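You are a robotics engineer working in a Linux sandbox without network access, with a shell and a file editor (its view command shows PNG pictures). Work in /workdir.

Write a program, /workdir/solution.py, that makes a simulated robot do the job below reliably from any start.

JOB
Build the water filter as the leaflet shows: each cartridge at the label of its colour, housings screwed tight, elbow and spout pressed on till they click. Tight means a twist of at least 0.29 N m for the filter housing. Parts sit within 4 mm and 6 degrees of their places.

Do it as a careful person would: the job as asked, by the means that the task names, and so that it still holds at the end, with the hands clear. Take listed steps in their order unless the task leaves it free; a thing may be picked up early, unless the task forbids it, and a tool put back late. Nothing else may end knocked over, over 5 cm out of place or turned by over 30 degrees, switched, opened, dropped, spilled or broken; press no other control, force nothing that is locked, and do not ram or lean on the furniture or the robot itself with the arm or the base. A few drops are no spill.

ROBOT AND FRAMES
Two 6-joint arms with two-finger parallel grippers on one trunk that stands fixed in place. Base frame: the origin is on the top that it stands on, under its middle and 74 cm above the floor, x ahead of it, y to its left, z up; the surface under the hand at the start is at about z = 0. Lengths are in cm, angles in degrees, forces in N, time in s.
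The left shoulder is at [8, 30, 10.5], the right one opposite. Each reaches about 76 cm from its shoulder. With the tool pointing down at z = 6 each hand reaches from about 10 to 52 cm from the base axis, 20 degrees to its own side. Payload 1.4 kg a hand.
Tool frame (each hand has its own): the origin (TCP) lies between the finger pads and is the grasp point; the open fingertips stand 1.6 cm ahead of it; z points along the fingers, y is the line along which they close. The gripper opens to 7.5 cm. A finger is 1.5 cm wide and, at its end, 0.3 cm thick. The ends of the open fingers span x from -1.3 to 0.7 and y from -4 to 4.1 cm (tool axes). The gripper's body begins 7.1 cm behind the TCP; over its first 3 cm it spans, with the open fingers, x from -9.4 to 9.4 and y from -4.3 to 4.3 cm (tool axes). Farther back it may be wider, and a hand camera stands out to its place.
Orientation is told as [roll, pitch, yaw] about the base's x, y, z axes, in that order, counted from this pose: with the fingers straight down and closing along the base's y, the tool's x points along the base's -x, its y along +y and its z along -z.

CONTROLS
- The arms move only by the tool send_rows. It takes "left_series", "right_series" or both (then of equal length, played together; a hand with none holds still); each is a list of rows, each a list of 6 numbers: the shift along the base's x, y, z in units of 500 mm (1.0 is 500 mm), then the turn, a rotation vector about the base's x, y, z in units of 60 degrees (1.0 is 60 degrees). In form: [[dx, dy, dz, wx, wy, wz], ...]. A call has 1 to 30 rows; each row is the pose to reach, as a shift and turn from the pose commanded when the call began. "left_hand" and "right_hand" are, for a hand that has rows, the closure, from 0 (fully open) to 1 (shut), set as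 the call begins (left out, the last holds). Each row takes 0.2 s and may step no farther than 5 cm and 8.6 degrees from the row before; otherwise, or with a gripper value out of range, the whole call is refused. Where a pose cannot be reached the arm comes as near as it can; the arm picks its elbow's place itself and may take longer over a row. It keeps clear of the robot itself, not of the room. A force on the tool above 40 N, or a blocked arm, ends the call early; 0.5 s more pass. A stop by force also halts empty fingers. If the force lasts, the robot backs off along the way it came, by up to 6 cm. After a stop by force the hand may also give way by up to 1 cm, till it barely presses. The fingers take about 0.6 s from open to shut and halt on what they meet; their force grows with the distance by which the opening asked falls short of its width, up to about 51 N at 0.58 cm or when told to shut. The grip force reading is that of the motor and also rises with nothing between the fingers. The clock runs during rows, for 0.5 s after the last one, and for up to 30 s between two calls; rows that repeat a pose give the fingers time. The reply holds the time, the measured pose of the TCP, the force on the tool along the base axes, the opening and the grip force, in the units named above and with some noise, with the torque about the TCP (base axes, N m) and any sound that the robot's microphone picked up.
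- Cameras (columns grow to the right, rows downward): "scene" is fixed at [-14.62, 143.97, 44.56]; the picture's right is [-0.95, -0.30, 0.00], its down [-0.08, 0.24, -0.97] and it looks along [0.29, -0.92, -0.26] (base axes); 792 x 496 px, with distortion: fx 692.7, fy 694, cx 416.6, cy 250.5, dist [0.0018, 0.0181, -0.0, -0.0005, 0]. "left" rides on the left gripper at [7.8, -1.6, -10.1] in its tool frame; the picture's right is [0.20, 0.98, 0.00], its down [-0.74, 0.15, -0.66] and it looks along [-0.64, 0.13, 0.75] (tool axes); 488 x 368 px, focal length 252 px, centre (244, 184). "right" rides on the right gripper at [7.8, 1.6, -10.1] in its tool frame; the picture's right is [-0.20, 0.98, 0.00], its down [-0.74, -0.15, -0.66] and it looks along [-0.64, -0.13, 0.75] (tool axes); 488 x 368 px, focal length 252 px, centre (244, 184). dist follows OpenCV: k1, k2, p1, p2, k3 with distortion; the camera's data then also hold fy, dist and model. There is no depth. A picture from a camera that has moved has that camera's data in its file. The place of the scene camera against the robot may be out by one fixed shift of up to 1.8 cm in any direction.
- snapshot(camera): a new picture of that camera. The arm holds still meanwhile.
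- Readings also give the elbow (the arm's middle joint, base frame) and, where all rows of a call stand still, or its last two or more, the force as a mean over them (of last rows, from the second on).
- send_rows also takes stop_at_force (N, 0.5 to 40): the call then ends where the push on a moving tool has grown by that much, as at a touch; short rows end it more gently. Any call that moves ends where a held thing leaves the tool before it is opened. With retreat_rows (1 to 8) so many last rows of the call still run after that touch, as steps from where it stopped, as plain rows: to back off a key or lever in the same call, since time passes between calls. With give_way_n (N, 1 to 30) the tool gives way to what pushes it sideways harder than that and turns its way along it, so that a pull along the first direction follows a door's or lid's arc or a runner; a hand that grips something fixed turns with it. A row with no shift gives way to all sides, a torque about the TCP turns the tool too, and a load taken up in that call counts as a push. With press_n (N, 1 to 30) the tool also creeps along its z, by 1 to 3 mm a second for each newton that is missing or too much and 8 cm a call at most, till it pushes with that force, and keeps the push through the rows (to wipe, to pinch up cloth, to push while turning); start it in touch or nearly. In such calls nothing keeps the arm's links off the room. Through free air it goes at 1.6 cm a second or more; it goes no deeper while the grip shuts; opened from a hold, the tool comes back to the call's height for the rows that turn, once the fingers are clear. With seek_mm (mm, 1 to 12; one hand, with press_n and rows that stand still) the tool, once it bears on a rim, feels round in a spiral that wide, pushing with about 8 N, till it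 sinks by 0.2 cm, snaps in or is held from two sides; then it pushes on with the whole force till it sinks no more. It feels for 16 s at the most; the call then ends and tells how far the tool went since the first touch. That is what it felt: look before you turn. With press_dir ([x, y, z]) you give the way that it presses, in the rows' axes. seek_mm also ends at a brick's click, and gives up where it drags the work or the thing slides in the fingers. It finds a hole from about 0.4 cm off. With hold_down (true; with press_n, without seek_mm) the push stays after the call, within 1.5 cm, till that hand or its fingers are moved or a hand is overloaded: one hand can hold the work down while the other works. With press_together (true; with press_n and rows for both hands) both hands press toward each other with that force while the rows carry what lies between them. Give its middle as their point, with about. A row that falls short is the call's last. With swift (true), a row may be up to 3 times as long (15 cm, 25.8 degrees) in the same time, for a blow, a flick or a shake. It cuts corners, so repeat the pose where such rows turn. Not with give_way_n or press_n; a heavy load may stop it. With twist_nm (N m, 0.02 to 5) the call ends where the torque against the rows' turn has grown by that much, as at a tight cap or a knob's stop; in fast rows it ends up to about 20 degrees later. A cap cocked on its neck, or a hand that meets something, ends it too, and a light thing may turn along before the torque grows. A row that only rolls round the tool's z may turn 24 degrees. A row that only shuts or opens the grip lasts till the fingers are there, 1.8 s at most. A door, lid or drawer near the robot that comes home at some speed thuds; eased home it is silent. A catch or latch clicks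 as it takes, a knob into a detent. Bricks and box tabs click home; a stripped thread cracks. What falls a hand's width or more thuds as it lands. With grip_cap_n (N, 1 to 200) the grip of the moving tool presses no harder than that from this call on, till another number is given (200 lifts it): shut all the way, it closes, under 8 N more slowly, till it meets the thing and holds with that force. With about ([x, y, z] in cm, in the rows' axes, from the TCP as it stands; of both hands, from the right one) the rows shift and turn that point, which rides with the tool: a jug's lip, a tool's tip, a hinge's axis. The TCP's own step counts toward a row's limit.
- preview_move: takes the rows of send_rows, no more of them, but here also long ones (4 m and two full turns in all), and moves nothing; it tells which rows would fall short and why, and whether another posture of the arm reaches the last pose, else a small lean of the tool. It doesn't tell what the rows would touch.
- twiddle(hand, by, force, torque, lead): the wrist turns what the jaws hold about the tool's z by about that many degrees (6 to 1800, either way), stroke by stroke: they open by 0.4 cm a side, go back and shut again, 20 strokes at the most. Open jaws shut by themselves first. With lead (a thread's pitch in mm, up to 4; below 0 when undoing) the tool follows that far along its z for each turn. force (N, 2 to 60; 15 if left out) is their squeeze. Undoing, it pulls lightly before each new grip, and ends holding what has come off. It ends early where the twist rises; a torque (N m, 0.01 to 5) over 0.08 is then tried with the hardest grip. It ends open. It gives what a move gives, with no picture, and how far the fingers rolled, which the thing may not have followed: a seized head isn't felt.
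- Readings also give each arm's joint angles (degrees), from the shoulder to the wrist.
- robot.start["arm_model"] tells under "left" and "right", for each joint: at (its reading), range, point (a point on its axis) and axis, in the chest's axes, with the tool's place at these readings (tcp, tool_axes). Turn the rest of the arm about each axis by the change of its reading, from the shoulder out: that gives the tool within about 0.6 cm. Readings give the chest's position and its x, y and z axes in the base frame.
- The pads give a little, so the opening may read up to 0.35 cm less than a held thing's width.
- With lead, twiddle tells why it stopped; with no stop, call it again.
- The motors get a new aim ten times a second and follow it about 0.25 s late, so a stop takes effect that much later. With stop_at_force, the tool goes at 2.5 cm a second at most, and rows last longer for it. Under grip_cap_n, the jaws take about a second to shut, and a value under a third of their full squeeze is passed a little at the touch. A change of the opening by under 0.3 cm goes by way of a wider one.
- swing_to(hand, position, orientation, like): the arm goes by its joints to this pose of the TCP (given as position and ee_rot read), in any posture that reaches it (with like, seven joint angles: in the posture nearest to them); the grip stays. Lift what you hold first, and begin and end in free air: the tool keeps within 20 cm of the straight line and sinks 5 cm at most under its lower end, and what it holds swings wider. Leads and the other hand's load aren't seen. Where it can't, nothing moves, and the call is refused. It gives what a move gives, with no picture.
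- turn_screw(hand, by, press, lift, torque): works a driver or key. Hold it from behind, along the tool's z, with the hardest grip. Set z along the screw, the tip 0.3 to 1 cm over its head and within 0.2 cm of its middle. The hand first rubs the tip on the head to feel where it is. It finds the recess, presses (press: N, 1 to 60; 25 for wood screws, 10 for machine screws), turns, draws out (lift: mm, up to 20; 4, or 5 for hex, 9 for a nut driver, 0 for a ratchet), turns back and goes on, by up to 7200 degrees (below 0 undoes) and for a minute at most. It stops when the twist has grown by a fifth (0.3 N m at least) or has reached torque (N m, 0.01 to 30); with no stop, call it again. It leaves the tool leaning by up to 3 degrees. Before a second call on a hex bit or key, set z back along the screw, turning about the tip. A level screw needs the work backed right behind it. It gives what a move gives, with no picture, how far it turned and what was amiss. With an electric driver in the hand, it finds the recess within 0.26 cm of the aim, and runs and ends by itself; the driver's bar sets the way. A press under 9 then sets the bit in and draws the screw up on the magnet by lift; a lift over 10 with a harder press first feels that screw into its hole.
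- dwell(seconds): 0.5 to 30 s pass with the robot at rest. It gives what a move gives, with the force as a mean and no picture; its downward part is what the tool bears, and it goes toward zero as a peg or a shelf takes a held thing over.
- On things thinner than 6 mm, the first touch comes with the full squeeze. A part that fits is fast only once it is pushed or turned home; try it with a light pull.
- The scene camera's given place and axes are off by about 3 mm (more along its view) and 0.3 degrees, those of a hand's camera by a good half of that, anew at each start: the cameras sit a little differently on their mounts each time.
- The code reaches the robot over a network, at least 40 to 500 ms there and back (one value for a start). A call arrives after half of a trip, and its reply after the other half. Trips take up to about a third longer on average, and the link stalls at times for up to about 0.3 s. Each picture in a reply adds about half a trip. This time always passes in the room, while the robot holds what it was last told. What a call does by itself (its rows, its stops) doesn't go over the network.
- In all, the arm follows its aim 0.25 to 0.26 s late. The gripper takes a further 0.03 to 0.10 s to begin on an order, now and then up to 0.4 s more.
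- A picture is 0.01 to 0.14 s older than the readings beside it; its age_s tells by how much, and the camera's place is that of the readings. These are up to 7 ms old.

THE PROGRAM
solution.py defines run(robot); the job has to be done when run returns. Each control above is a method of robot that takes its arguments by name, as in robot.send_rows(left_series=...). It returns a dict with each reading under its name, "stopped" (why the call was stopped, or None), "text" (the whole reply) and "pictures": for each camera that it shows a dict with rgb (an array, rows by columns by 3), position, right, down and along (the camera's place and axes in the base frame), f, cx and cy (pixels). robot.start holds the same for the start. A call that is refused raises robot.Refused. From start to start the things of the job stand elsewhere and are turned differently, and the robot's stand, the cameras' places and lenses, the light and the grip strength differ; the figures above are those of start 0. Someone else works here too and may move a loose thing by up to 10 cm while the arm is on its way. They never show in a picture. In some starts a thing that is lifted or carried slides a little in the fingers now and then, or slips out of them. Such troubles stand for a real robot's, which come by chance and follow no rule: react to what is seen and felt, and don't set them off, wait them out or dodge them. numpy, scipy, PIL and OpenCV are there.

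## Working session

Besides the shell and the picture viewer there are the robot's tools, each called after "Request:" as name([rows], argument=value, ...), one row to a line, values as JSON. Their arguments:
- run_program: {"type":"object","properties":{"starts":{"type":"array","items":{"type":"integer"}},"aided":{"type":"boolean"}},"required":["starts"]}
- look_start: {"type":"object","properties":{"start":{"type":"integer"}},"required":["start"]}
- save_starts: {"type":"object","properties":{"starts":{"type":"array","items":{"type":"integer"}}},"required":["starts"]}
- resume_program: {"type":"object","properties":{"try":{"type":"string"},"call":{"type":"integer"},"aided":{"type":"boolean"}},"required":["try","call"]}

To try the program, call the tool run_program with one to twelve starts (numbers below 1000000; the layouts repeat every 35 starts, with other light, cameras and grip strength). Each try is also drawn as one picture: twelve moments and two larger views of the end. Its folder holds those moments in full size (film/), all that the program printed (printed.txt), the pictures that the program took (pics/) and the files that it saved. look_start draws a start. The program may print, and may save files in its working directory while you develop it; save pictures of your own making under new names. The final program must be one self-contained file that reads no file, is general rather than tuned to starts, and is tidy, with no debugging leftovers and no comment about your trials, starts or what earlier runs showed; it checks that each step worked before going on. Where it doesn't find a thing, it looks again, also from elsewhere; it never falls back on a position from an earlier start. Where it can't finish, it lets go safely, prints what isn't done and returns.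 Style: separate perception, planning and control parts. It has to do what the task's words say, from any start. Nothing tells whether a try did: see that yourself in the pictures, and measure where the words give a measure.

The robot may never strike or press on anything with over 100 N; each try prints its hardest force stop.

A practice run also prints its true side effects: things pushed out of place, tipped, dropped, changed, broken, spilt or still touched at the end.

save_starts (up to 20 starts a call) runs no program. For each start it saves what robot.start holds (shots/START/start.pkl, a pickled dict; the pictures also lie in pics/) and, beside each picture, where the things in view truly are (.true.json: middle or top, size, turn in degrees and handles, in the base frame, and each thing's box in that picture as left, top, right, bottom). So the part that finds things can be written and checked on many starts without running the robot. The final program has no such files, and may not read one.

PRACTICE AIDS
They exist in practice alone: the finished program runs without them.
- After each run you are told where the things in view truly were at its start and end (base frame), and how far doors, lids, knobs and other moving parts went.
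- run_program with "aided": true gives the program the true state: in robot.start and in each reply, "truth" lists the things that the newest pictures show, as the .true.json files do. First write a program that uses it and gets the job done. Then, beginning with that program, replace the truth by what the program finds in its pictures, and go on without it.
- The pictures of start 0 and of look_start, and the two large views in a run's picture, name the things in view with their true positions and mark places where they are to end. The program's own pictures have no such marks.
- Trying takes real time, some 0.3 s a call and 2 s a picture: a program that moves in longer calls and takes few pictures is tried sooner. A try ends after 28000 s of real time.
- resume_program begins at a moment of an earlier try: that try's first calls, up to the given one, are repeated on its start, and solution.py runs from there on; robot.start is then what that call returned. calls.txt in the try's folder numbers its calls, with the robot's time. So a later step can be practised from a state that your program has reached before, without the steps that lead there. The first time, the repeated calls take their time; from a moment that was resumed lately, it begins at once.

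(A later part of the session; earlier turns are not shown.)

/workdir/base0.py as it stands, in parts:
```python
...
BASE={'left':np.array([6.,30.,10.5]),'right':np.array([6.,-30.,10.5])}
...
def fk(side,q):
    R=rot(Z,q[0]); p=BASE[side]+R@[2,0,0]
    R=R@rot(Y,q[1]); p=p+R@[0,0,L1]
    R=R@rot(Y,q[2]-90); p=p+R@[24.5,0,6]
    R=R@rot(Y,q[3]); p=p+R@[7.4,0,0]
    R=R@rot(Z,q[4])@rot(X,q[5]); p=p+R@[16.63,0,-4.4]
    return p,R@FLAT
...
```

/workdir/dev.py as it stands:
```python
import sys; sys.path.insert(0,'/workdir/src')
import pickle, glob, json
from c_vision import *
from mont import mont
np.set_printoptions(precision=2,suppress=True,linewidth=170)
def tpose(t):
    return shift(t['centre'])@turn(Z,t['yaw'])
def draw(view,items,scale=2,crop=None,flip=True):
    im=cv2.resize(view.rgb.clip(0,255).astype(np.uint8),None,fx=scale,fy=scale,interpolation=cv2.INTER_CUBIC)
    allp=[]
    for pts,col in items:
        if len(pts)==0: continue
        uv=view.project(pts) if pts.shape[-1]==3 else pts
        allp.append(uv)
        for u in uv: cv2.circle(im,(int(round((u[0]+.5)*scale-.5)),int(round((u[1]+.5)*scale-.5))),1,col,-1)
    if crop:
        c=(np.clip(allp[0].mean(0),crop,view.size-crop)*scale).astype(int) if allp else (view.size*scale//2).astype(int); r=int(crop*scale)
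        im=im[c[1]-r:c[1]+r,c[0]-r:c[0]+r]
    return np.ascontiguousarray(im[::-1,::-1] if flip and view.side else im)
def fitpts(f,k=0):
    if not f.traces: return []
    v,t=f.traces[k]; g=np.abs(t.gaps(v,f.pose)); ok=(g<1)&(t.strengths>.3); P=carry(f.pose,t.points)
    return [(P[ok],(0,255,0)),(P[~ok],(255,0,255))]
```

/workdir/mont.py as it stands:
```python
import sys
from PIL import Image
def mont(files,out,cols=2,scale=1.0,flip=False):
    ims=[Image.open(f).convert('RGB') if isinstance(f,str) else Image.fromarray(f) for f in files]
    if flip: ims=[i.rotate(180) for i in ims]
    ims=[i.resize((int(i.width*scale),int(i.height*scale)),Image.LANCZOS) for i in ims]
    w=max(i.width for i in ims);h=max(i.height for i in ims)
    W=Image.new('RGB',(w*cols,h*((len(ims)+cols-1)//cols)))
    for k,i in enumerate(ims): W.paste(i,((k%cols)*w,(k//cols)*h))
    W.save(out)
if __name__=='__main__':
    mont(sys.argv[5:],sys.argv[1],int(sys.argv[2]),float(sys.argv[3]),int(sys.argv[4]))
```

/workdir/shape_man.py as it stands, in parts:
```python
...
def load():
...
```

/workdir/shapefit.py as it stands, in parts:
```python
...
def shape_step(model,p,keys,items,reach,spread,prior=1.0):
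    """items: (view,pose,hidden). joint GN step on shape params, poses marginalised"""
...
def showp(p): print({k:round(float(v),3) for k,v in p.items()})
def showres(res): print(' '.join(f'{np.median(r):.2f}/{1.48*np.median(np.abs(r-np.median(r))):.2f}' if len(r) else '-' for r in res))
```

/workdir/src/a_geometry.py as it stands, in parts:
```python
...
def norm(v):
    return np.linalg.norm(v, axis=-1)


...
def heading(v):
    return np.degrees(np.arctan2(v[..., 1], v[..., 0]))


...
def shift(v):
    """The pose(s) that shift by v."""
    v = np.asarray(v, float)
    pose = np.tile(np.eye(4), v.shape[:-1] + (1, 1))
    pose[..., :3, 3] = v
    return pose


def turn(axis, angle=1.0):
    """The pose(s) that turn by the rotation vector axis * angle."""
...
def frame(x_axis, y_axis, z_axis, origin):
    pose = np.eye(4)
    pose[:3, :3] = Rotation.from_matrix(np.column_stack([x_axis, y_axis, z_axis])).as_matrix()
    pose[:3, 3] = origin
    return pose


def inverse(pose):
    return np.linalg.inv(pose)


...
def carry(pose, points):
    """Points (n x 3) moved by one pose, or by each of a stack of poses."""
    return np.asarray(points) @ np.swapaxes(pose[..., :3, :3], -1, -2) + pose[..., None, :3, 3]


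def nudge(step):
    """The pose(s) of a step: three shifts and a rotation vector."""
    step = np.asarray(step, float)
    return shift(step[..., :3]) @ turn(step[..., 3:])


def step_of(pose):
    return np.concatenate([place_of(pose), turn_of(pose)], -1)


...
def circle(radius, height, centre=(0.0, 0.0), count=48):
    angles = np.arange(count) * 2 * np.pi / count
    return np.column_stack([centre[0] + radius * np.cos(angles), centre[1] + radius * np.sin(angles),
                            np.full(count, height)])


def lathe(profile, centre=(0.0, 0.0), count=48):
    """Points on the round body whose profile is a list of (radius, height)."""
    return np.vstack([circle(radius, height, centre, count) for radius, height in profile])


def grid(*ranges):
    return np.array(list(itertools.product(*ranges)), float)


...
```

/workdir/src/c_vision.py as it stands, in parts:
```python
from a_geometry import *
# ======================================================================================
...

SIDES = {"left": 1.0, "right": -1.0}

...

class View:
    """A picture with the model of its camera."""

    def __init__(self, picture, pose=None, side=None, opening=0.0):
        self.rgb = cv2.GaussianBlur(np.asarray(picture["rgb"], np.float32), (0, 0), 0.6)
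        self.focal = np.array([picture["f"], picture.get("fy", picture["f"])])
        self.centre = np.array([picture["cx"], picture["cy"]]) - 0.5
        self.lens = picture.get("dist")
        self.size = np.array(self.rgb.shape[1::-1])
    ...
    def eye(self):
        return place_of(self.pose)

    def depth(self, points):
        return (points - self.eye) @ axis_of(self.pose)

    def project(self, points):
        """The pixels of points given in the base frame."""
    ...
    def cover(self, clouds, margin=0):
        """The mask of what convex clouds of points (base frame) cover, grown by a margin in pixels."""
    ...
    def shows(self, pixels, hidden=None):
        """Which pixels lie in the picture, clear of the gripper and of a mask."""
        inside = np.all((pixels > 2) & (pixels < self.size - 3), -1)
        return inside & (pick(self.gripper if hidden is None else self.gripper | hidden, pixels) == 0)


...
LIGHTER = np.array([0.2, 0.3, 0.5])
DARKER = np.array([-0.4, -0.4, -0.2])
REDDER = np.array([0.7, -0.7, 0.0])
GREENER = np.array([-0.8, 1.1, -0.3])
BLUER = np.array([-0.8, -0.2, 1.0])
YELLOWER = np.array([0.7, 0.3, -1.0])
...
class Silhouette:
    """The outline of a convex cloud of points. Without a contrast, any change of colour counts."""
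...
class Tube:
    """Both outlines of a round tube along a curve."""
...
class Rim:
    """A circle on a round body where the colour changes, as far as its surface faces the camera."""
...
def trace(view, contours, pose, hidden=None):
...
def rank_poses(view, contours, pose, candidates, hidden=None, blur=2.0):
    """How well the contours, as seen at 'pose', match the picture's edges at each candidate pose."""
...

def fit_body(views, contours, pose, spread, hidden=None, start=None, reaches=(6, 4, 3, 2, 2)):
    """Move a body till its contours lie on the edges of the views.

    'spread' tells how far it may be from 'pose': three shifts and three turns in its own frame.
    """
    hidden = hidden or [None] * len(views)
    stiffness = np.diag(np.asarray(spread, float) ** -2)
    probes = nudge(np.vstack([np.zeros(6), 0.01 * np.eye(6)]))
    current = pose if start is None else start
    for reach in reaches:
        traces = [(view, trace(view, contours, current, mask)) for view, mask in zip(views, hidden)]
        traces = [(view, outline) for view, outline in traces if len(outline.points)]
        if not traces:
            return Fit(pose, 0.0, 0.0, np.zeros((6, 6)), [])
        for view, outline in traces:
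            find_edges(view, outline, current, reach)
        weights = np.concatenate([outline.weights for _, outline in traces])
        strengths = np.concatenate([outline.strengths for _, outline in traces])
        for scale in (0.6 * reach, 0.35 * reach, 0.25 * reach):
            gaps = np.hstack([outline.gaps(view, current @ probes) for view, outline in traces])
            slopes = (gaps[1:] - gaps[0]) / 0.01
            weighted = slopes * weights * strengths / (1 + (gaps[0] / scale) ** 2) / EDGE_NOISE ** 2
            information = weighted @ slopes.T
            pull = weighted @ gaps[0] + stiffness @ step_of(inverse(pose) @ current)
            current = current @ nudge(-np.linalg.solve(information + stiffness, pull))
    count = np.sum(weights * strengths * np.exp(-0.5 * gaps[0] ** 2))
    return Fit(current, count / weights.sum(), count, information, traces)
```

View /workdir/v/a.png

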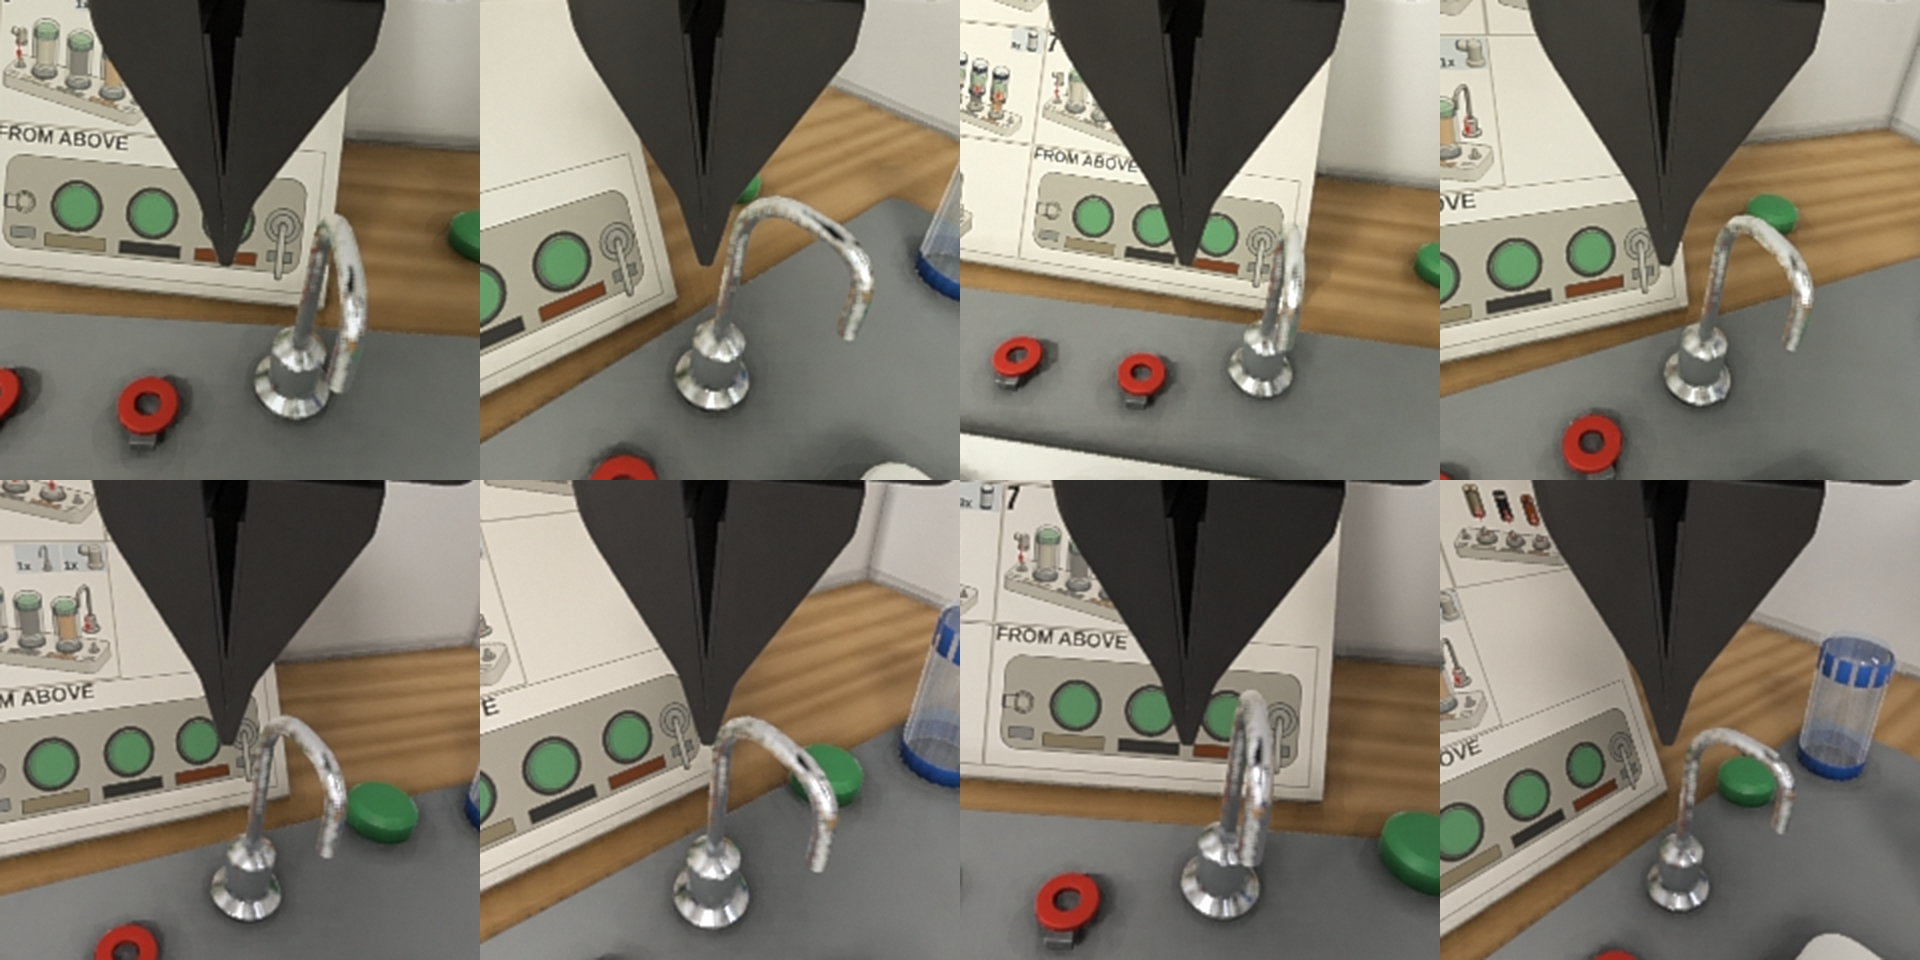

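```bash
cd /workdir && cat > src/b_arm.py <<'E'
from a_geometry import *
# ======================================================================================
# The robot's body
# ======================================================================================

SIDES = {"left": 1.0, "right": -1.0}
DOWN = np.diag([-1.0, 1.0, -1.0, 1.0])  # the tool with its fingers straight down
FULL_OPENING = 7.5

# Sections of a finger in the tool frame: z, least x, greatest x, thickness.
FINGER = ((1.6, -0.6, 0.7, 0.2), (-1.4, -2.6, 0.75, 0.65), (-5.2, -5.3, 0.8, 2.3), (-7.0, -9.4, 0.8, 2.3))


def camera_mount(side):
    """The pose of a hand's camera in its tool frame."""
    s = SIDES[side]
    right, along = np.array([0.2032 * s, 0.9791, 0.0]), np.array([-0.6425, 0.1333 * s, 0.7546])
    return frame(right, np.cross(along, right), along, [7.77, -1.6 * s, -10.13])


def gripper_pieces(side, opening):
    """The gripper as convex clouds of points in the tool frame."""
    half, s = opening / 2, SIDES[side]
    pieces = [grid((-9.0, 0.2), (-4.3, 4.3), (-7.0, -9.0)),
              grid((-1.0, 0.7), (s * (half - 3.6), s * half), (-6.4, -7.1))]
    for way in (-1, 1):
        sections = [grid((low, high), (way * half, way * (half + thick)), [z]) for z, low, high, thick in FINGER]
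        pieces += [np.vstack(pair) for pair in itertools.pairwise(sections)]
    return pieces


class Arm:
    """An arm's kinematics as its motors tell them, and the errors by which the true hand lies elsewhere."""

    AXES = (Z, Y, Y, Y, Z, X)
    LINKS = np.array([[2, 0, 0], [0, 0, 26.4], [-6, 0, 24.5], [0, 0, 7.4], [0, 0, 0], [4.4, 0, 16.63]])
    LOW = np.array([-143.0, -86.0, 8.0, -86.0, -86.0, -116.0])
    HIGH = np.array([143.0, 116.0, 170.0, 86.0, 86.0, 116.0])
    # Shift and tilt of the stand, offsets of the joints, their sag per N m, shift and turn of the hand.
    ERROR_SPREAD = np.array([1, 1, 0.7, 0.4, 0.4, 0.01, 1, 1, 1, 3, 3, 3, 0.1, 0.15, 0.4, 0.2, 0.2, 0.4, 0.3, 0.3, 0.3])

    def __init__(self, side, base):
        self.side = side
        self.base = np.asarray(base, float)
        self.mount = camera_mount(side)
        self.errors = np.zeros(len(self.ERROR_SPREAD))

    def chain(self, joints):
        """The frames at the ends of the six links, counted from the arm's base; the last is the tool's."""
        frames = [np.eye(4)]
        for axis, link, angle in zip((Z, Y, Y, Y, -X, Z), self.LINKS, np.moveaxis(joints, -1, 0)):
            frames.append(frames[-1] @ turn(axis, angle) @ shift(link))
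        return frames[1:]

    def solve(self, pose):
        """The joint angles of a tool pose counted from the arm's base; out of reach, the elbow reads below zero."""
        wrist = carry(pose, [-self.LINKS[5]])[..., 0, :]
        yaw = heading(wrist)
        hand = turn(Z, -yaw) @ pose
        pitch = np.arctan2(hand[..., 0, 2], hand[..., 2, 2]) % (2 * np.pi)
        lean, roll = np.arcsin(np.clip(hand[..., 1, 2], -1, 1)), np.arctan2(hand[..., 1, 0], hand[..., 1, 1])
        out = norm(wrist[..., :2]) - self.LINKS[0, 0] - self.LINKS[3, 2] * np.sin(pitch)
        up = wrist[..., 2] - self.LINKS[3, 2] * np.cos(pitch)
        upper, fore = norm(self.LINKS[1:3])
        cosine = (out ** 2 + up ** 2 - upper ** 2 - fore ** 2) / (2 * upper * fore)
        bend = np.arccos(np.clip(cosine, -1, 1))
        shoulder = np.arctan2(out, up) - np.arctan2(fore * np.sin(bend), upper + fore * np.cos(bend))
        elbow = bend - np.arctan2(self.LINKS[2, 0], self.LINKS[2, 2])
        angles = [shoulder, np.where(cosine < 0.985, elbow, -1.0), pitch - shoulder - elbow, lean, roll]
        return np.stack([yaw, *np.degrees(angles)], -1)

    def read_pose(self, joints):
        """The tool's pose as the motors tell it."""
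        return shift(self.base) @ self.chain(joints)[-1]

    def read_joints(self, pose):
        return self.solve(shift(-self.base) @ pose)

    @staticmethod
    def joint_errors(joints, errors):
        pitches = np.radians(np.cumsum(joints[..., 1:4], -1) - [0, 14, 0])
        moments = np.sin(pitches) * [7.5, 4.5, 1.3]
        sag = np.cumsum(moments[..., ::-1], -1)[..., ::-1] * errors[..., 12:15]
        return errors[..., 6:12] + sag @ np.eye(6)[1:4]

    def frames(self, joints, errors=None):
        """Where the links truly are at these readings."""
        errors = self.errors if errors is None else errors
        stand = shift(self.base) @ nudge(errors[..., :6])
        frames = [stand @ link for link in self.chain(joints + self.joint_errors(joints, errors))]
        return frames[:-1] + [frames[-1] @ nudge(errors[..., 15:])]

    def pose(self, joints, errors=None):
        """Where the tool truly is at these readings."""
        return self.frames(joints, errors)[-1]

    def joints(self, pose):
        """The readings at which the tool truly has this pose."""
        stand = shift(self.base) @ nudge(self.errors[:6])
        true = self.solve(inverse(stand) @ pose @ inverse(nudge(self.errors[15:])))
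        joints = true
        for _ in range(3):
            joints = true - self.joint_errors(joints, self.errors)
        return joints

    def slack(self, joints):
        """How far the joints are from their nearest limit."""
        return np.minimum(joints - self.LOW, self.HIGH - joints).min(-1)
E
python - <<'E'
import re
s=open('/workdir/src/c_vision.py').read()
a=s.index('SIDES = {'); b=s.index('class View:')
s=s[:a].rstrip('\n')+'\n\n\n'+s[b:]
s=s.replace('from a_geometry import *','from b_arm import *')
open('/workdir/src/c_vision.py','w').write(s)
s=open('/workdir/src/b_arm.py').read()
s=s.replace("AXES = (Z, Y, Y, Y, Z, X)","AXES = (Z, Y, Y, Y, -X, Z)").replace("zip((Z, Y, Y, Y, -X, Z), self.LINKS","zip(self.AXES, self.LINKS")
open('/workdir/src/b_arm.py','w').write(s)
E
cat > t7.py <<'E'
from dev import *
import base0 as b0, time
a=Arm('left',[6,30,10.5]); rng=np.random.default_rng(0)
Q=rng.uniform([-90,-30,30,-30,-80,-110],[90,80,150,86,80,110],(1000,6))
P=a.read_pose(Q)
print(max(np.abs(b0.fk('left',q)[0]-p[:3,3]).max()+np.abs(b0.fk('left',q)[1]-p[:3,:3]).max() for q,p in zip(Q[:50],P)))
print(np.percentile(np.abs(a.read_joints(P)-Q).max(1),[50,90,99]))
a.errors=rng.normal(0,a.ERROR_SPREAD); t=time.time(); P=a.pose(Q); print(time.time()-t); print(np.percentile(np.abs(a.joints(P)-Q).max(1),[50,90,99]),time.time()-t)
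t=time.time(); a.pose(Q[0]); print(time.time()-t)
print(a.pose(Q[:5],np.zeros((7,1,21))).shape)
E
python t7.py
```

```text
1.7985612998927536e-14
[  0.   0. 180.]
0.0015881061553955078
[0. 0. 0.] 0.002809286117553711
0.00018334388732910156
(7, 5, 4, 4)
```

```bash
cd /workdir && ls src && head -12 src/c_vision.py && python - <<'E'
import pickle,glob
for f in sorted(glob.glob('runs/005_*/data.pkl')):
    D=pickle.load(open(f,'rb')); T={}
    for d in D:
        for t in d['truth']: T[(t['name'],tuple(t['centre']))]=t
    if '34' in f:
        for t in T.values(): print({k:v for k,v in t.items() if k!='box'})
        print(D[3]['read'].keys(), {k:v for k,v in D[3]['pic'].items() if k!='rgb'}); print(D[3]['read']['text'])
E
```

```text
a_geometry.py
b_arm.py
c_vision.py
from b_arm import *
# ======================================================================================
# Perception 1: pictures, and the fitting of a body's contours to them
# ======================================================================================


class View:
    """A picture with the model of its camera."""

    def __init__(self, picture, pose=None, side=None, opening=0.0):
        self.rgb = cv2.GaussianBlur(np.asarray(picture["rgb"], np.float32), (0, 0), 0.6)
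        self.focal = np.array([picture["f"], picture.get("fy", picture["f"])])
{'name': 'filter manifold', 'centre': [33.5, 16.0, 4.1], 'size': [33.0, 10.4, 6.8], 'yaw': -90.0, 'tilt': 0, 'foot_top_z': [0.7, 7.5]}
{'name': 'housing seal', 'centre': [25.5, 39.5, 1.7], 'size': [5.8, 5.8, 0.5], 'yaw': -90.0, 'tilt': 0, 'foot_top_z': [1.4, 1.9]}
{'name': 'cartridge washer', 'centre': [45.0, 23.5, 1.6], 'size': [2.8, 2.7, 0.4], 'yaw': -90.0, 'tilt': 0, 'foot_top_z': [1.4, 1.9]}
{'name': 'centring cap', 'centre': [32.9, -7.8, 1.6], 'size': [4.6, 4.6, 1.8], 'yaw': -36.0, 'tilt': 0, 'foot_top_z': [0.7, 2.5]}
{'name': 'housing seal', 'centre': [35.0, 39.5, 1.7], 'size': [5.8, 5.8, 0.5], 'yaw': -90.0, 'tilt': 0, 'foot_top_z': [1.4, 1.9]}
{'name': 'cartridge washer', 'centre': [45.0, 16.0, 1.6], 'size': [2.8, 2.7, 0.4], 'yaw': -90.0, 'tilt': 0, 'foot_top_z': [1.4, 1.9]}
{'name': 'black filter cartridge', 'centre': [34.8, 63.0, 1.9], 'size': [3.8, 3.8, 8.0], 'yaw': -2.0, 'tilt': 90, 'foot_top_z': [-0.8, 4.5]}
{'name': 'centring cap', 'centre': [10.1, 12.7, 0.9], 'size': [4.6, 4.6, 1.8], 'yaw': -1.0, 'tilt': 0, 'foot_top_z': [0.0, 1.8]}
{'name': 'housing seal', 'centre': [44.5, 39.5, 1.7], 'size': [5.8, 5.8, 0.5], 'yaw': -90.0, 'tilt': 0, 'foot_top_z': [1.4, 1.9]}
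{'name': 'cartridge washer', 'centre': [45.0, 8.5, 1.6], 'size': [2.8, 2.7, 0.4], 'yaw': -90.0, 'tilt': 0, 'foot_top_z': [1.4, 1.9]}
{'name': 'centring cap', 'centre': [60.1, -13.5, 0.9], 'size': [4.6, 4.6, 1.8], 'yaw': 23.0, 'tilt': 0, 'foot_top_z': [0.0, 1.8]}
{'name': 'filter housing', 'centre': [14.6, -11.9, 5.7], 'size': [5.6, 5.6, 11.4], 'yaw': -37.0, 'tilt': 0, 'foot_top_z': [0.0, 11.5]}
{'name': 'filter housing', 'centre': [33.3, -17.6, 6.4], 'size': [5.6, 5.6, 11.4], 'yaw': 72.0, 'tilt': 0, 'foot_top_z': [0.7, 12.2]}
{'name': 'filter housing', 'centre': [42.5, -18.3, 6.4], 'size': [5.6, 5.6, 11.4], 'yaw': 96.0, 'tilt': 0, 'foot_top_z': [0.7, 12.2]}
{'name': 'inlet elbow', 'centre': [48.9, 31.4, 2.4], 'size': [3.5, 2.3, 3.4], 'yaw': 49.0, 'tilt': 0, 'foot_top_z': [0.7, 4.1]}
{'name': 'swan-neck spout', 'centre': [45.0, 1.5, 7.1], 'size': [3.8, 7.9, 12.7], 'yaw': -90.0, 'tilt': 0, 'foot_top_z': [0.7, 13.4]}
{'name': 'cream filter cartridge', 'centre': [39.5, 51.8, 4.7], 'size': [3.8, 3.8, 8.0], 'yaw': 177.0, 'tilt': 0, 'foot_top_z': [0.7, 8.7]}
{'name': 'orange filter cartridge', 'centre': [28.9, 49.6, 4.7], 'size': [3.8, 3.8, 8.0], 'yaw': 165.0, 'tilt': 0, 'foot_top_z': [0.7, 8.7]}
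{'name': 'grey drying board', 'centre': [35.5, 16.0, 0.7], 'size': [82.0, 31.0, 1.4], 'yaw': -90.0, 'tilt': 0, 'foot_top_z': [0.0, 1.4]}
dict_keys(['stopped', 'text', 'time', 'left_position', 'left_ee_rot', 'left_ft_force', 'left_ft_torque', 'left_width', 'left_gripper_force', 'left_joint angles', 'left_elbow', 'right_position', 'right_ee_rot', 'right_ft_force', 'right_ft_torque', 'right_width', 'right_gripper_force', 'right_joint angles', 'right_elbow', "left joints allow a turn about the tool's z of", 'chest position', 'chest axes', 'truth']) {'position': array([ 9.47, 31.12, 23.6 ]), 'right': array([-0.6294,  0.775 , -0.0584]), 'down': array([0.3995, 0.387 , 0.831 ]), 'along': array([ 0.6666,  0.4997, -0.5532]), 'f': 251.7, 'cx': 244.0, 'cy': 184.0, 'age_s': 0.036}
time: 87.3
left_position: [17.81, 37.24, 15.95]
left_ee_rot: [-0.2, -15.7, 27.9]
left_ft_force: [0.8, 1.3, 1.4]
left_ft_torque: [-0.06, 0.02, -0.04]
left_width: 0.01
left_gripper_force: 43.5
left_joint angles: [-31.8, -33.1, 0.0, 119.2, 78.3, 88.7, -3.8]
left_elbow: [-4.68, 23.35, 32.4]
right_position: [28.47, -29.87, 26.16]
right_ee_rot: [0.4, -25.0, 0.0]
right_ft_force: [1.1, -0.6, 0.5]
right_ft_torque: [-0.02, 0.02, -0.01]
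right_width: 7.51
right_gripper_force: 0.1
right_joint angles: [0.1, -15.0, 0.0, 85.6, 84.3, 89.7, 0.1]
right_elbow: [1.25, -29.96, 35.76]
left joints allow a turn about the tool's z of: [130.0, -140.0]
chest position: [-0.01, -0.01, 10.51]
chest axes: [[1.0, 0.0, 0.0], [0.0, 1.0, 0.0], [0.0, 0.0, 1.0]]
```

```bash
cd /workdir && python - <<'E'
s=open('/workdir/src/c_vision.py').read()
s=s.replace('''def fit_body(views, contours, pose, spread, hidden=None, start=None, reaches=(6, 4, 3, 2, 2)):
    """Move a body till its contours lie on the edges of the views.

    'spread' tells how far it may be from 'pose': three shifts and three turns in its own frame.
    """
    hidden = hidden or [None] * len(views)
    stiffness = np.diag(np.asarray(spread, float) ** -2)
''','''def tether(pose, spread):
    """The stiffness that keeps a body within 'spread' of a pose: three shifts and three turns, in the pose's axes."""
    axes = np.kron(np.eye(2), pose[:3, :3])
    return axes.T @ np.diag(np.asarray(spread, float) ** -2) @ axes


def fit_body(views, contours, pose, stiffness, hidden=None, start=None, reaches=(6, 4, 3, 2, 2)):
    """Move a body, which is tethered to 'pose', till its contours lie on the edges of the views."""
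    hidden = hidden or [None] * len(views)
''').replace("three shifts and three turns, in the pose's axes.","three shifts and three turns of its parent frame.")
open('/workdir/src/c_vision.py','w').write(s)
E
cat > src/c2_atlas.py <<'E'
from c_vision import *
# ======================================================================================
# Perception 2: the arms' errors and the places of things, reckoned together from all sightings
# ======================================================================================


@dataclass(eq=False)
class Landmark:
    """A body for as long as it lies still, and the pose that it is expected to rest in."""
    pose: np.ndarray
    expected: np.ndarray
    stiffness: np.ndarray


@dataclass
class Sighting:
    landmark: Landmark
    arm: Arm
    joints: np.ndarray
    in_hand: np.ndarray  # the body's pose in the tool frame
    weight: np.ndarray


class Atlas:
    PLAY = np.array([0.06, 0.06, 0.06, 0.15, 0.15, 0.15])  # what no model of an arm explains

    def __init__(self, arms):
        self.arms = arms
        self.sightings = []

    def note(self, landmark, view, fit):
        arm = self.arms[view.side]
        in_hand = arm.mount @ inverse(view.pose) @ fit.pose
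        play = step_of(inverse(in_hand) @ nudge(np.diag(self.PLAY)) @ in_hand)
        weight = fit.information @ inverse(np.eye(6) + play.T @ play @ fit.information)
        self.sightings.append(Sighting(landmark, arm, view.joints, in_hand, weight))

    def adjust(self, tolerances=(3, 3)):
        """Gauss-Newton rounds over all errors and landmarks; a sighting beyond the tolerance counts less."""
        arms = list(self.arms.values())
        marks = list(dict.fromkeys(sighting.landmark for sighting in self.sightings))
        size = len(Arm.ERROR_SPREAD)
        slots = {arm: size * i + np.arange(size) for i, arm in enumerate(arms)}
        slots.update({mark: size * len(arms) + 6 * i + np.arange(6) for i, mark in enumerate(marks)})
        total = size * len(arms) + 6 * len(marks)
        for tolerance in tolerances:
            matrix, pull = np.zeros((total, total)), np.zeros(total)

            def add(slot, slopes, weight, miss):
                matrix[np.ix_(slot, slot)] += slopes @ weight @ slopes.T
                pull[slot] += slopes @ weight @ miss

            for mark in marks:
                add(slots[mark], np.eye(6), mark.stiffness, step_of(inverse(mark.expected) @ mark.pose))
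            for arm in arms:
                add(slots[arm], np.eye(size), np.diag(Arm.ERROR_SPREAD ** -2), arm.errors)
                for sighting, miss, slopes in self.misses(arm):
                    weight = sighting.weight / (1 + miss @ sighting.weight @ miss / (6 * tolerance ** 2)) ** 2
                    add(np.append(slots[arm], slots[sighting.landmark]), np.vstack([slopes, np.eye(6)]), weight, miss)
            step = -np.linalg.solve(matrix, pull)
            for arm in arms:
                arm.errors = arm.errors + step[slots[arm]]
            for mark in marks:
                mark.pose = mark.pose @ nudge(step[slots[mark]])

    def misses(self, arm):
        """For each sighting by this arm: the step from it to its landmark, and how that changes with each error."""
        own = [sighting for sighting in self.sightings if sighting.arm is arm]
        if not own:
            return []
        trials = arm.errors + 0.01 * np.eye(len(arm.errors) + 1)[:, 1:]
        seen = arm.pose(np.array([s.joints for s in own]), trials[:, None]) @ np.array([s.in_hand for s in own])
        apart = inverse(seen) @ np.array([s.landmark.pose for s in own])
        steps = step_of(apart.reshape(-1, 4, 4)).reshape(len(trials), len(own), 6)
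        return zip(own, steps[0], np.swapaxes(steps[1:] - steps[0], 0, 1) / 0.01)
E
sed -i 's/from c_vision import \*/from c2_atlas import */' dev.py
cat > shape_parts.py <<'E'
from dev import *
import shape_man, base0 as b0
from shapefit import *
O=lambda p:type('o',(),p)
PM=pickle.load(open('manposes.pkl','rb'))[0]
def m_seal(p): g=O(p); return [Tube(circle(g.R,.25),g.r,DARKER)]
def m_washer(p):
    g=O(p); return [Silhouette(lathe([(g.r-g.c,0),(g.r,g.c),(g.r,g.h-g.c),(g.r-g.c,g.h)]),REDDER)]
def m_cap(p):
    g=O(p); return [Silhouette(lathe([(g.r,0),(g.r,g.h1),(g.r2,g.h)]),GREENER)]
def m_cart(con):
    def m(p):
        g=O(p); return [Silhouette(lathe([(g.re,0),(g.r,g.c),(g.r,8-g.c),(g.re,8)]),None),Rim(g.r,g.b,(0,-1),(1,0),con),Rim(g.r,8-g.b,(0,1),(1,0),con),Rim(g.rf,8,(1,0),(0,1),con),Rim(g.rf,0,(1,0),(0,-1),con),Rim(g.rh,8,(1,0),(0,1),DARKER,.4)]
    return m
def m_housing(p):
    g=O(p); return [Silhouette(lathe([(g.r0,0),(g.r0,g.b),(g.r1,g.z1),(g.r1,g.z2),(g.r2,g.h)]),None),Rim(g.r0,0,(1,-1),(1,0),BLUER),Rim(g.r0,g.b,(0,1),(1,0),BLUER),Rim(g.r1,g.z1,(0,-1),(1,0),BLUER),Rim(g.r1,g.z2,(0,1),(1,0),BLUER)]
def m_elbow(p):
    g=O(p); fl=lathe([(g.rf,0),(g.rf,g.hf)]); bo=lathe([(g.r,g.hf),(g.r,g.h-g.c),(g.r-g.c,g.h)])
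    po=carry(shift([0,0,g.zp])@turn(Y,-90),lathe([(g.rp,.5),(g.rp,g.lp)])); co=carry(shift([0,0,g.zp])@turn(Y,-90),lathe([(g.rc,g.lp),(g.rc,g.lc)]))
    return [Silhouette(fl,LIGHTER,1,(bo,po,co)),Silhouette(bo,LIGHTER,1,(fl,po,co)),Silhouette(po,LIGHTER,1,(fl,bo,co)),Silhouette(co,BLUER,1,(bo,))]
def neck(g):
    a=np.radians(np.linspace(0,180,25))
    return np.vstack([np.linspace([0,0,4.2],[0,0,g.zc-.4],14),np.column_stack([0*a,-g.R*(1-np.cos(a)),g.zc+g.R*np.sin(a)]),np.linspace([0,-2*g.R,g.zc-.35],[0,-2*g.R,g.zc-1.0],3)])
def m_spout(p):
    g=O(p); fl=lathe([(g.rf,0),(g.rf,g.hf),(g.r,g.h1)]); hub=lathe([(g.r,g.h1),(g.r,g.h2),(g.rt,g.h3)]); ri=lathe([(.4,3),(.4,10)])
    return [Tube(neck(g),g.t,None),Silhouette(fl,None,1,(hub,)),Silhouette(hub,None,.5,(fl,ri))]
CP=dict(r=1.9,re=1.8,c=.1,b=.6,rf=1.8,rh=.65)
K={'manif':(shape_man.model,PM,-.3),'seal':(m_seal,dict(R=2.65,r=.25),-.25),'washer':(m_washer,dict(r=1.4,c=.05,h=.45),-.2),'cap':(m_cap,dict(r=2.3,h1=1.4,r2=1.9,h=1.8),-.9),
 'cream':(m_cart(YELLOWER),CP,-4),'black':(m_cart(DARKER),CP,-4),'orange':(m_cart(YELLOWER),CP,-4),'filter housing':(m_housing,dict(r0=2.8,b=1.3,r1=2.8,z1=8.8,z2=10.5,r2=2.6,h=11.4),-5.7),
 'elbow':(m_elbow,dict(rf=1.15,hf=.5,r=.95,h=3.4,c=.15,zp=2.3,rp=.8,lp=2.1,rc=.65,lc=2.35),-1.7),'spout':(m_spout,dict(rf=1.9,hf=.2,r=1.1,h1=.9,h2=2.8,rt=.5,h3=3.6,t=.4,R=2.8,zc=9.5),-6.4)}
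def kind(t): return next((k for k in K if k in t['name']),None)
def truth_pose(t,k): return tpose(t)@shift([0,0,K[k][2]])
def loadrun(f):
    D=pickle.load(open(f,'rb')); arms={s:Arm(s,b0.BASE[s]) for s in SIDES}; T={}; V=[]
    for d in D:
        for t in d['truth']:
            if kind(t) and t['tilt']==0: T[(t['name'],tuple(t['centre']))]=t
        if d['cam']=='scene': continue
        v=View(d['pic'],None,d['cam'],d['read'][d['cam']+'_width']); a=arms[v.side]; v.joints=a.read_joints(v.pose@inverse(a.mount)); v.tag=d['tag']; V.append(v)
    return arms,V,[(kind(t),truth_pose(t,kind(t))) for t in T.values()]
def cloud(k,P):
    if k=='manif': return [carry(P,grid((-16,16),(-5,5),(0,-3)))]
    return [carry(P,c.cloud) for c in K[k][0](K[k][1]) if isinstance(c,Silhouette)]
def hid(v,T,P): return v.cover([c for k,Q in T if Q is not P and norm(Q[:2,3]-v.eye[:2])<norm(P[:2,3]-v.eye[:2]) for c in cloud(k,Q)],3)
def seek(v,C,T,w,h):
    if len(trace(v,C,T).points)<40: return None
    g=np.arange(-w,w+.01,.7); c=v.pose@turn(grid(g,g,np.linspace(-w,w,5)))@inverse(v.pose)@T
    s=rank_poses(v,C,T,c,h,blur=2.5)
    return max((fit_body([v],C,c[i],tether(T,np.array([.3,.3,.3,1,1,1])*w),[h],reaches=(8,6,4,3,2)) for i in np.argsort(-s)[:2]),key=lambda f:f.count)
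if __name__=='__main__':
    out={}
    for f in sorted(glob.glob('runs/005_*/data.pkl')):
        arms,V,T=loadrun(f); A=Atlas(arms); L=[Landmark(P,P,tether(P,[.04,.04,.04,.05,.05,.3])) for k,P in T]
        for w,ks in ((6,['manif','cap','orange']),(2,['manif','cap','orange','seal','black']),(.7,['manif','cap','orange','seal','black'])):
            A.sightings=[]
            for v in V:
                for (k,P),l in zip(T,L):
                    if k not in ks or norm(P[:3,3]-v.eye)>45: continue
                    r=seek(v,K[k][0](K[k][1]),P,w,hid(v,T,P))
                    if r and r.support>.65 and r.count>(120 if k=='manif' else 25): A.note(l,v,r)
            A.adjust((30,10,5,3,3))
            for v in V: v.pose=arms[v.side].pose(v.joints)@arms[v.side].mount
            for a in arms.values(): print(f,a.side,np.percentile([np.sqrt(m@s.weight@m/6) for s,m,_ in A.misses(a)],[50,90]),sum(s.arm is a for s in A.sightings),a.errors)
        out[f]={s:a.errors for s,a in arms.items()}
    pickle.dump(out,open('cal5.pkl','wb'))
E
time python shape_parts.py
```

```text
runs/005_start23/data.pkl left [1.4  3.87] 19 [-0.59  0.11 -0.42 -0.36 -1.16 -0.   -0.02  0.52 -0.46 -1.16 -0.26 -0.73  0.05  0.05 -0.22 -0.23  0.13  0.04  0.23  0.35 -0.03]Traceback (most recent call last):
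  File "/workdir/shape_parts.py", line 63, in <module>
    for a in arms.values(): print(f,a.side,np.percentile([np.sqrt(m@s.weight@m/6) for s,m,_ in A.misses(a)],[50,90]),sum(s.arm is a for s in A.sightings),a.errors)
                                           ~~~~~~~~~~~~~^^^^^^^^^^^^^^^^^^^^^^^^^^^^^^^^^^^^^^^^^^^^^^^^^^^^^^^^^^^^
    return _quantile_unchecked(
        a, q, axis, out, overwrite_input, method, keepdims, weights)
    return _ureduce(a,
                    func=_quantile_ureduce_func,
    ...<5 lines>...
                    overwrite_input=overwrite_input,
                    method=method)
    r = func(a, **kwargs)
    result = _quantile(arr,
                       quantiles=q,
    ...<2 lines>...
                       out=out,
                       weights=wgt)
    slices_having_nans = np.isnan(arr[-1, ...])
                                  ~~~^^^^^^^^^
IndexError: index -1 is out of bounds for axis 0 with size 0

real	0m2.379s
user	0m2.275s
sys	0m0.205s
```

```bash
cd /workdir && sed -i "s/for s,m,_ in A.misses(a)\],\[50,90\])/for s,m,_ in A.misses(a)]+[0],[50,90])/; s/((6,\['manif','cap','orange'\]),/((8,['manif','cap','orange']),(5,['manif','cap','orange']),/; s/if len(trace(v,C,T).points)<40/if len(trace(v,C,T).points)<16/; s/if k=='manif' else 25/if k=='manif' else 14/" shape_parts.py && time python shape_parts.py
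```

```text
runs/005_start23/data.pkl left [1.49 3.87] 27 [-0.59  0.09 -0.33 -0.43 -1.23  0.    0.13  0.72 -0.54 -1.18 -0.38 -0.64  0.04  0.07 -0.25 -0.19  0.12  0.    0.2   0.3  -0.03]
runs/005_start23/data.pkl right [0.29 0.52] 1 [-0.92 -0.43  0.56  0.04 -0.13 -0.   -0.01 -0.79 -0.58  0.14 -0.17 -0.5  -0.01 -0.06  0.    0.02  0.03 -0.21  0.02 -0.02 -0.01]
runs/005_start23/data.pkl left [1.41 3.67] 28 [-0.59  0.1  -0.31 -0.46 -1.27  0.    0.14  0.81 -0.48 -1.22 -0.4  -0.66  0.03  0.06 -0.24 -0.19  0.12  0.01  0.17  0.28 -0.03]
runs/005_start23/data.pkl right [0.2  0.36] 1 [-0.76 -0.48  0.57  0.05 -0.11 -0.   -0.07 -0.71 -0.56  0.23  0.12 -0.11 -0.01 -0.06  0.    0.02  0.02 -0.21  0.02 -0.02 -0.  ]
runs/005_start23/data.pkl left [1.01 2.65] 76 [-0.52  0.11  0.02 -0.32 -1.06  0.    0.16  0.28  0.18 -1.8  -0.45 -0.65  0.08  0.08  0.05 -0.22  0.12 -0.12  0.15  0.42 -0.03]
runs/005_start23/data.pkl right [0.17 0.3 ] 1 [-0.63 -0.46  0.52  0.05 -0.1  -0.   -0.08 -0.63 -0.51  0.15  0.24 -0.01 -0.01 -0.05  0.    0.02  0.01 -0.19  0.01 -0.02 -0.  ]
runs/005_start23/data.pkl left [0.68 1.91] 76 [-0.52  0.1  -0.01 -0.26 -1.08  0.    0.15  0.37  0.09 -1.77 -0.45 -0.66  0.08  0.09  0.03 -0.22  0.12 -0.13  0.18  0.41 -0.03]
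runs/005_start23/data.pkl right [0.14 0.25] 1 [-0.43 -0.41  0.43  0.05 -0.07 -0.   -0.09 -0.49 -0.43  0.01  0.39  0.07 -0.01 -0.04  0.    0.01  0.01 -0.16  0.01 -0.02 -0.  ]
runs/005_start34/data.pkl left [1.91 3.21] 28 [ 1.83  0.39 -0.68 -0.71 -1.11  0.    0.39  0.2  -0.54  4.42 -1.59 -2.07  0.07  0.13  0.53 -0.29  0.07  0.06  0.11  0.61 -0.03]
runs/005_start34/data.pkl right [1.57 2.  ] 11 [ 0.5   0.23  0.12 -0.24 -0.31 -0.   -0.46  0.45  0.19  1.92 -0.65 -1.88  0.07  0.07  0.31  0.02  0.13 -0.82  0.08 -0.09 -0.04]
runs/005_start34/data.pkl left [1.6  3.27] 33 [ 1.83  0.33 -0.84 -0.68 -0.95  0.    0.49  0.2  -1.    4.98 -1.6  -1.98  0.07  0.09  0.4  -0.28  0.1   0.13  0.19  0.53 -0.04]
runs/005_start34/data.pkl right [1.66 2.02] 11 [ 0.5   0.28  0.16 -0.23 -0.3  -0.   -0.57  0.51  0.19  1.87 -0.63 -2.    0.07  0.07  0.34  0.05  0.12 -0.86  0.08 -0.09 -0.04]
runs/005_start34/data.pkl left [0.63 2.99] 85 [ 1.93  0.38 -0.75 -0.59 -0.92  0.    0.54 -0.13 -0.7   4.57 -1.77 -1.99  0.08  0.17  0.46 -0.23  0.12 -0.02  0.12  0.28 -0.04]
runs/005_start34/data.pkl right [1.27 1.58] 11 [ 0.59  0.35  0.08 -0.21 -0.3  -0.   -0.44  0.38  0.21  1.91 -0.72 -1.96  0.08  0.07  0.37  0.05  0.07 -0.88  0.01 -0.08 -0.03]
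runs/005_start34/data.pkl left [0.47 1.95] 85 [ 1.91  0.38 -0.76 -0.55 -1.    0.    0.51 -0.09 -0.65  4.47 -1.75 -2.01  0.08  0.18  0.49 -0.25  0.13 -0.05  0.14  0.32 -0.04]
runs/005_start34/data.pkl right [0.49 0.88] 11 [ 0.86  0.4   0.01 -0.2  -0.3  -0.   -0.22  0.08  0.31  2.15 -0.69 -1.77  0.07  0.07  0.28  0.08  0.05 -0.69 -0.01 -0.01 -0.03]
runs/005_start35/data.pkl left [1.59 2.53] 25 [-0.1   0.12 -0.38 -0.65 -0.61 -0.   -0.58  0.08 -0.54 -0.1   1.29 -1.87  0.07  0.01  0.49 -0.15  0.15 -0.22  0.26  0.64 -0.04]
runs/005_start35/data.pkl right [1.29 2.07] 15 [-0.54  0.35  0.15 -0.56 -0.28 -0.   -2.32  0.9  -0.41  0.97  1.15 -1.69  0.12 -0.04  0.27  0.1   0.24 -0.6   0.1  -0.08 -0.06]
runs/005_start35/data.pkl left [1.52 2.51] 25 [-0.1   0.12 -0.38 -0.64 -0.59 -0.   -0.57  0.11 -0.54 -0.09  1.29 -1.86  0.07  0.    0.48 -0.14  0.15 -0.24  0.27  0.63 -0.05]
runs/005_start35/data.pkl right [1.2  1.94] 15 [-0.45  0.3   0.1  -0.59 -0.29 -0.   -2.14  0.89 -0.44  1.07  1.16 -1.53  0.11 -0.04  0.31  0.11  0.23 -0.61  0.09 -0.08 -0.05]
runs/005_start35/data.pkl left [0.63 2.48] 60 [-0.12  0.16 -0.29 -0.39 -0.56 -0.   -0.35 -0.2  -0.24 -0.32  0.92 -1.85  0.08  0.04  0.04 -0.09  0.1  -0.22  0.1   0.38 -0.04]
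runs/005_start35/data.pkl right [1.08 1.44] 14 [-0.22  0.22  0.19 -0.58 -0.25 -0.   -1.77  0.95 -0.38  1.17  1.19 -1.31  0.08 -0.03  0.27  0.15  0.21 -0.52  0.13 -0.06 -0.05]
runs/005_start35/data.pkl left [0.49 1.79] 60 [-0.14  0.15 -0.23 -0.37 -0.58 -0.   -0.34 -0.1  -0.21 -0.42  0.91 -1.84  0.08  0.05  0.04 -0.09  0.1  -0.23  0.12  0.41 -0.04]
runs/005_start35/data.pkl right [0.71 0.94] 14 [ 0.11  0.15 -0.03 -0.51 -0.34 -0.   -1.43  0.55 -0.2   1.4   1.25 -1.02  0.07 -0.02  0.21  0.06  0.16 -0.46  0.07 -0.02 -0.04]
real	0m34.305s
user	0m34.115s
sys	0m0.288s
```

```bash
cd /workdir && cat > t8.py <<'E'
from shape_parts import *
cal=pickle.load(open('cal5.pkl','rb')); items={k:[] for k in K}
for f in cal:
    arms,V,T=loadrun(f)
    for s in arms: arms[s].errors=cal[f][s]
    for v in V:
        if v.side=='right' and '23' in f: continue
        v.pose=arms[v.side].pose(v.joints)@arms[v.side].mount
        for k,P in T:
            if norm(P[:3,3]-v.eye)<40 and v.shows(v.project(P[:3,3])) and v.depth(P[:3,3])>5: items[k].append((v,P,hid(v,T,P)))
ims=[]
for k in sys.argv[1:]:
    m,p,_=K[k]; keys=list(p); sp=[.15,.15,.08,.3,.3,.6]
    for it,reach in enumerate((5,4,3,3,2,2)):
        F=[fit_body([v],m(p),P,tether(P,sp),[h]) for v,P,h in items[k]]
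        thr=np.percentile([f.support for f in F],25)
        p,res=shape_step(m,p,keys,[(v,f.pose,h) for (v,P,h),f in zip(items[k],F) if f.support>thr],reach,sp,.3)
    print(k,len(F),np.percentile([f.support for f in F],[10,50,90]),'off',np.median([f.pose[:3,3]-i[1][:3,3] for f,i in zip(F,items[k])],0)); showp(p); showres(res)
    o=np.argsort([norm(P[:3,3]-v.eye) for v,P,h in items[k]])[[0,2,4,6,8]]
    c={'spout':90,'filter housing':75,'elbow':30,'washer':30}.get(k,50)
    ims+=[draw(items[k][i][0],fitpts(F[i]),180/c,c) for i in o]
mont(ims,'v/a.png',5)
E
time python t8.py seal washer cap cream black orange
```

```text
seal 95 [0.82 0.89 0.96] off [-0.02 -0.02 -0.01]
{'R': 2.644, 'r': 0.264}
-0.01/0.21
washer 80 [0.96 0.98 0.99] off [0.02 0.04 0.01]
{'r': 1.388, 'c': 0.154, 'h': 0.502}
-0.00/0.16
cap 29 [0.86 0.92 0.96] off [0.02 0.01 0.02]
{'r': 2.264, 'h1': 1.171, 'r2': 1.842, 'h': 1.64}
-0.02/0.28
cream 35 [0.61 0.7  0.82] off [ 0.    0.03 -0.04]
{'r': 1.924, 're': 1.857, 'c': 0.05, 'b': 0.669, 'rf': 1.902, 'rh': 0.632}
-0.04/0.27 0.38/0.25 -0.07/0.24 -0.05/0.35 - -0.08/0.65
black 14 [0.91 0.93 0.95] off [-0.02 -0.03 -0.1 ]
{'r': 1.882, 're': 1.774, 'c': 0.057, 'b': 0.745, 'rf': 1.831, 'rh': 0.649}
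-0.11/0.32 0.31/0.18 -0.11/0.17 0.04/0.18 - -0.02/0.41
orange 35 [0.9  0.92 0.93] off [ 0.01  0.04 -0.02]
{'r': 1.902, 're': 1.849, 'c': 0.06, 'b': 0.758, 'rf': 1.842, 'rh': 0.637}
-0.14/0.38 0.28/0.24 -0.09/0.15 0.00/0.18 - -0.07/0.55
real	0m16.402s
user	0m16.226s
sys	0m0.359s
```

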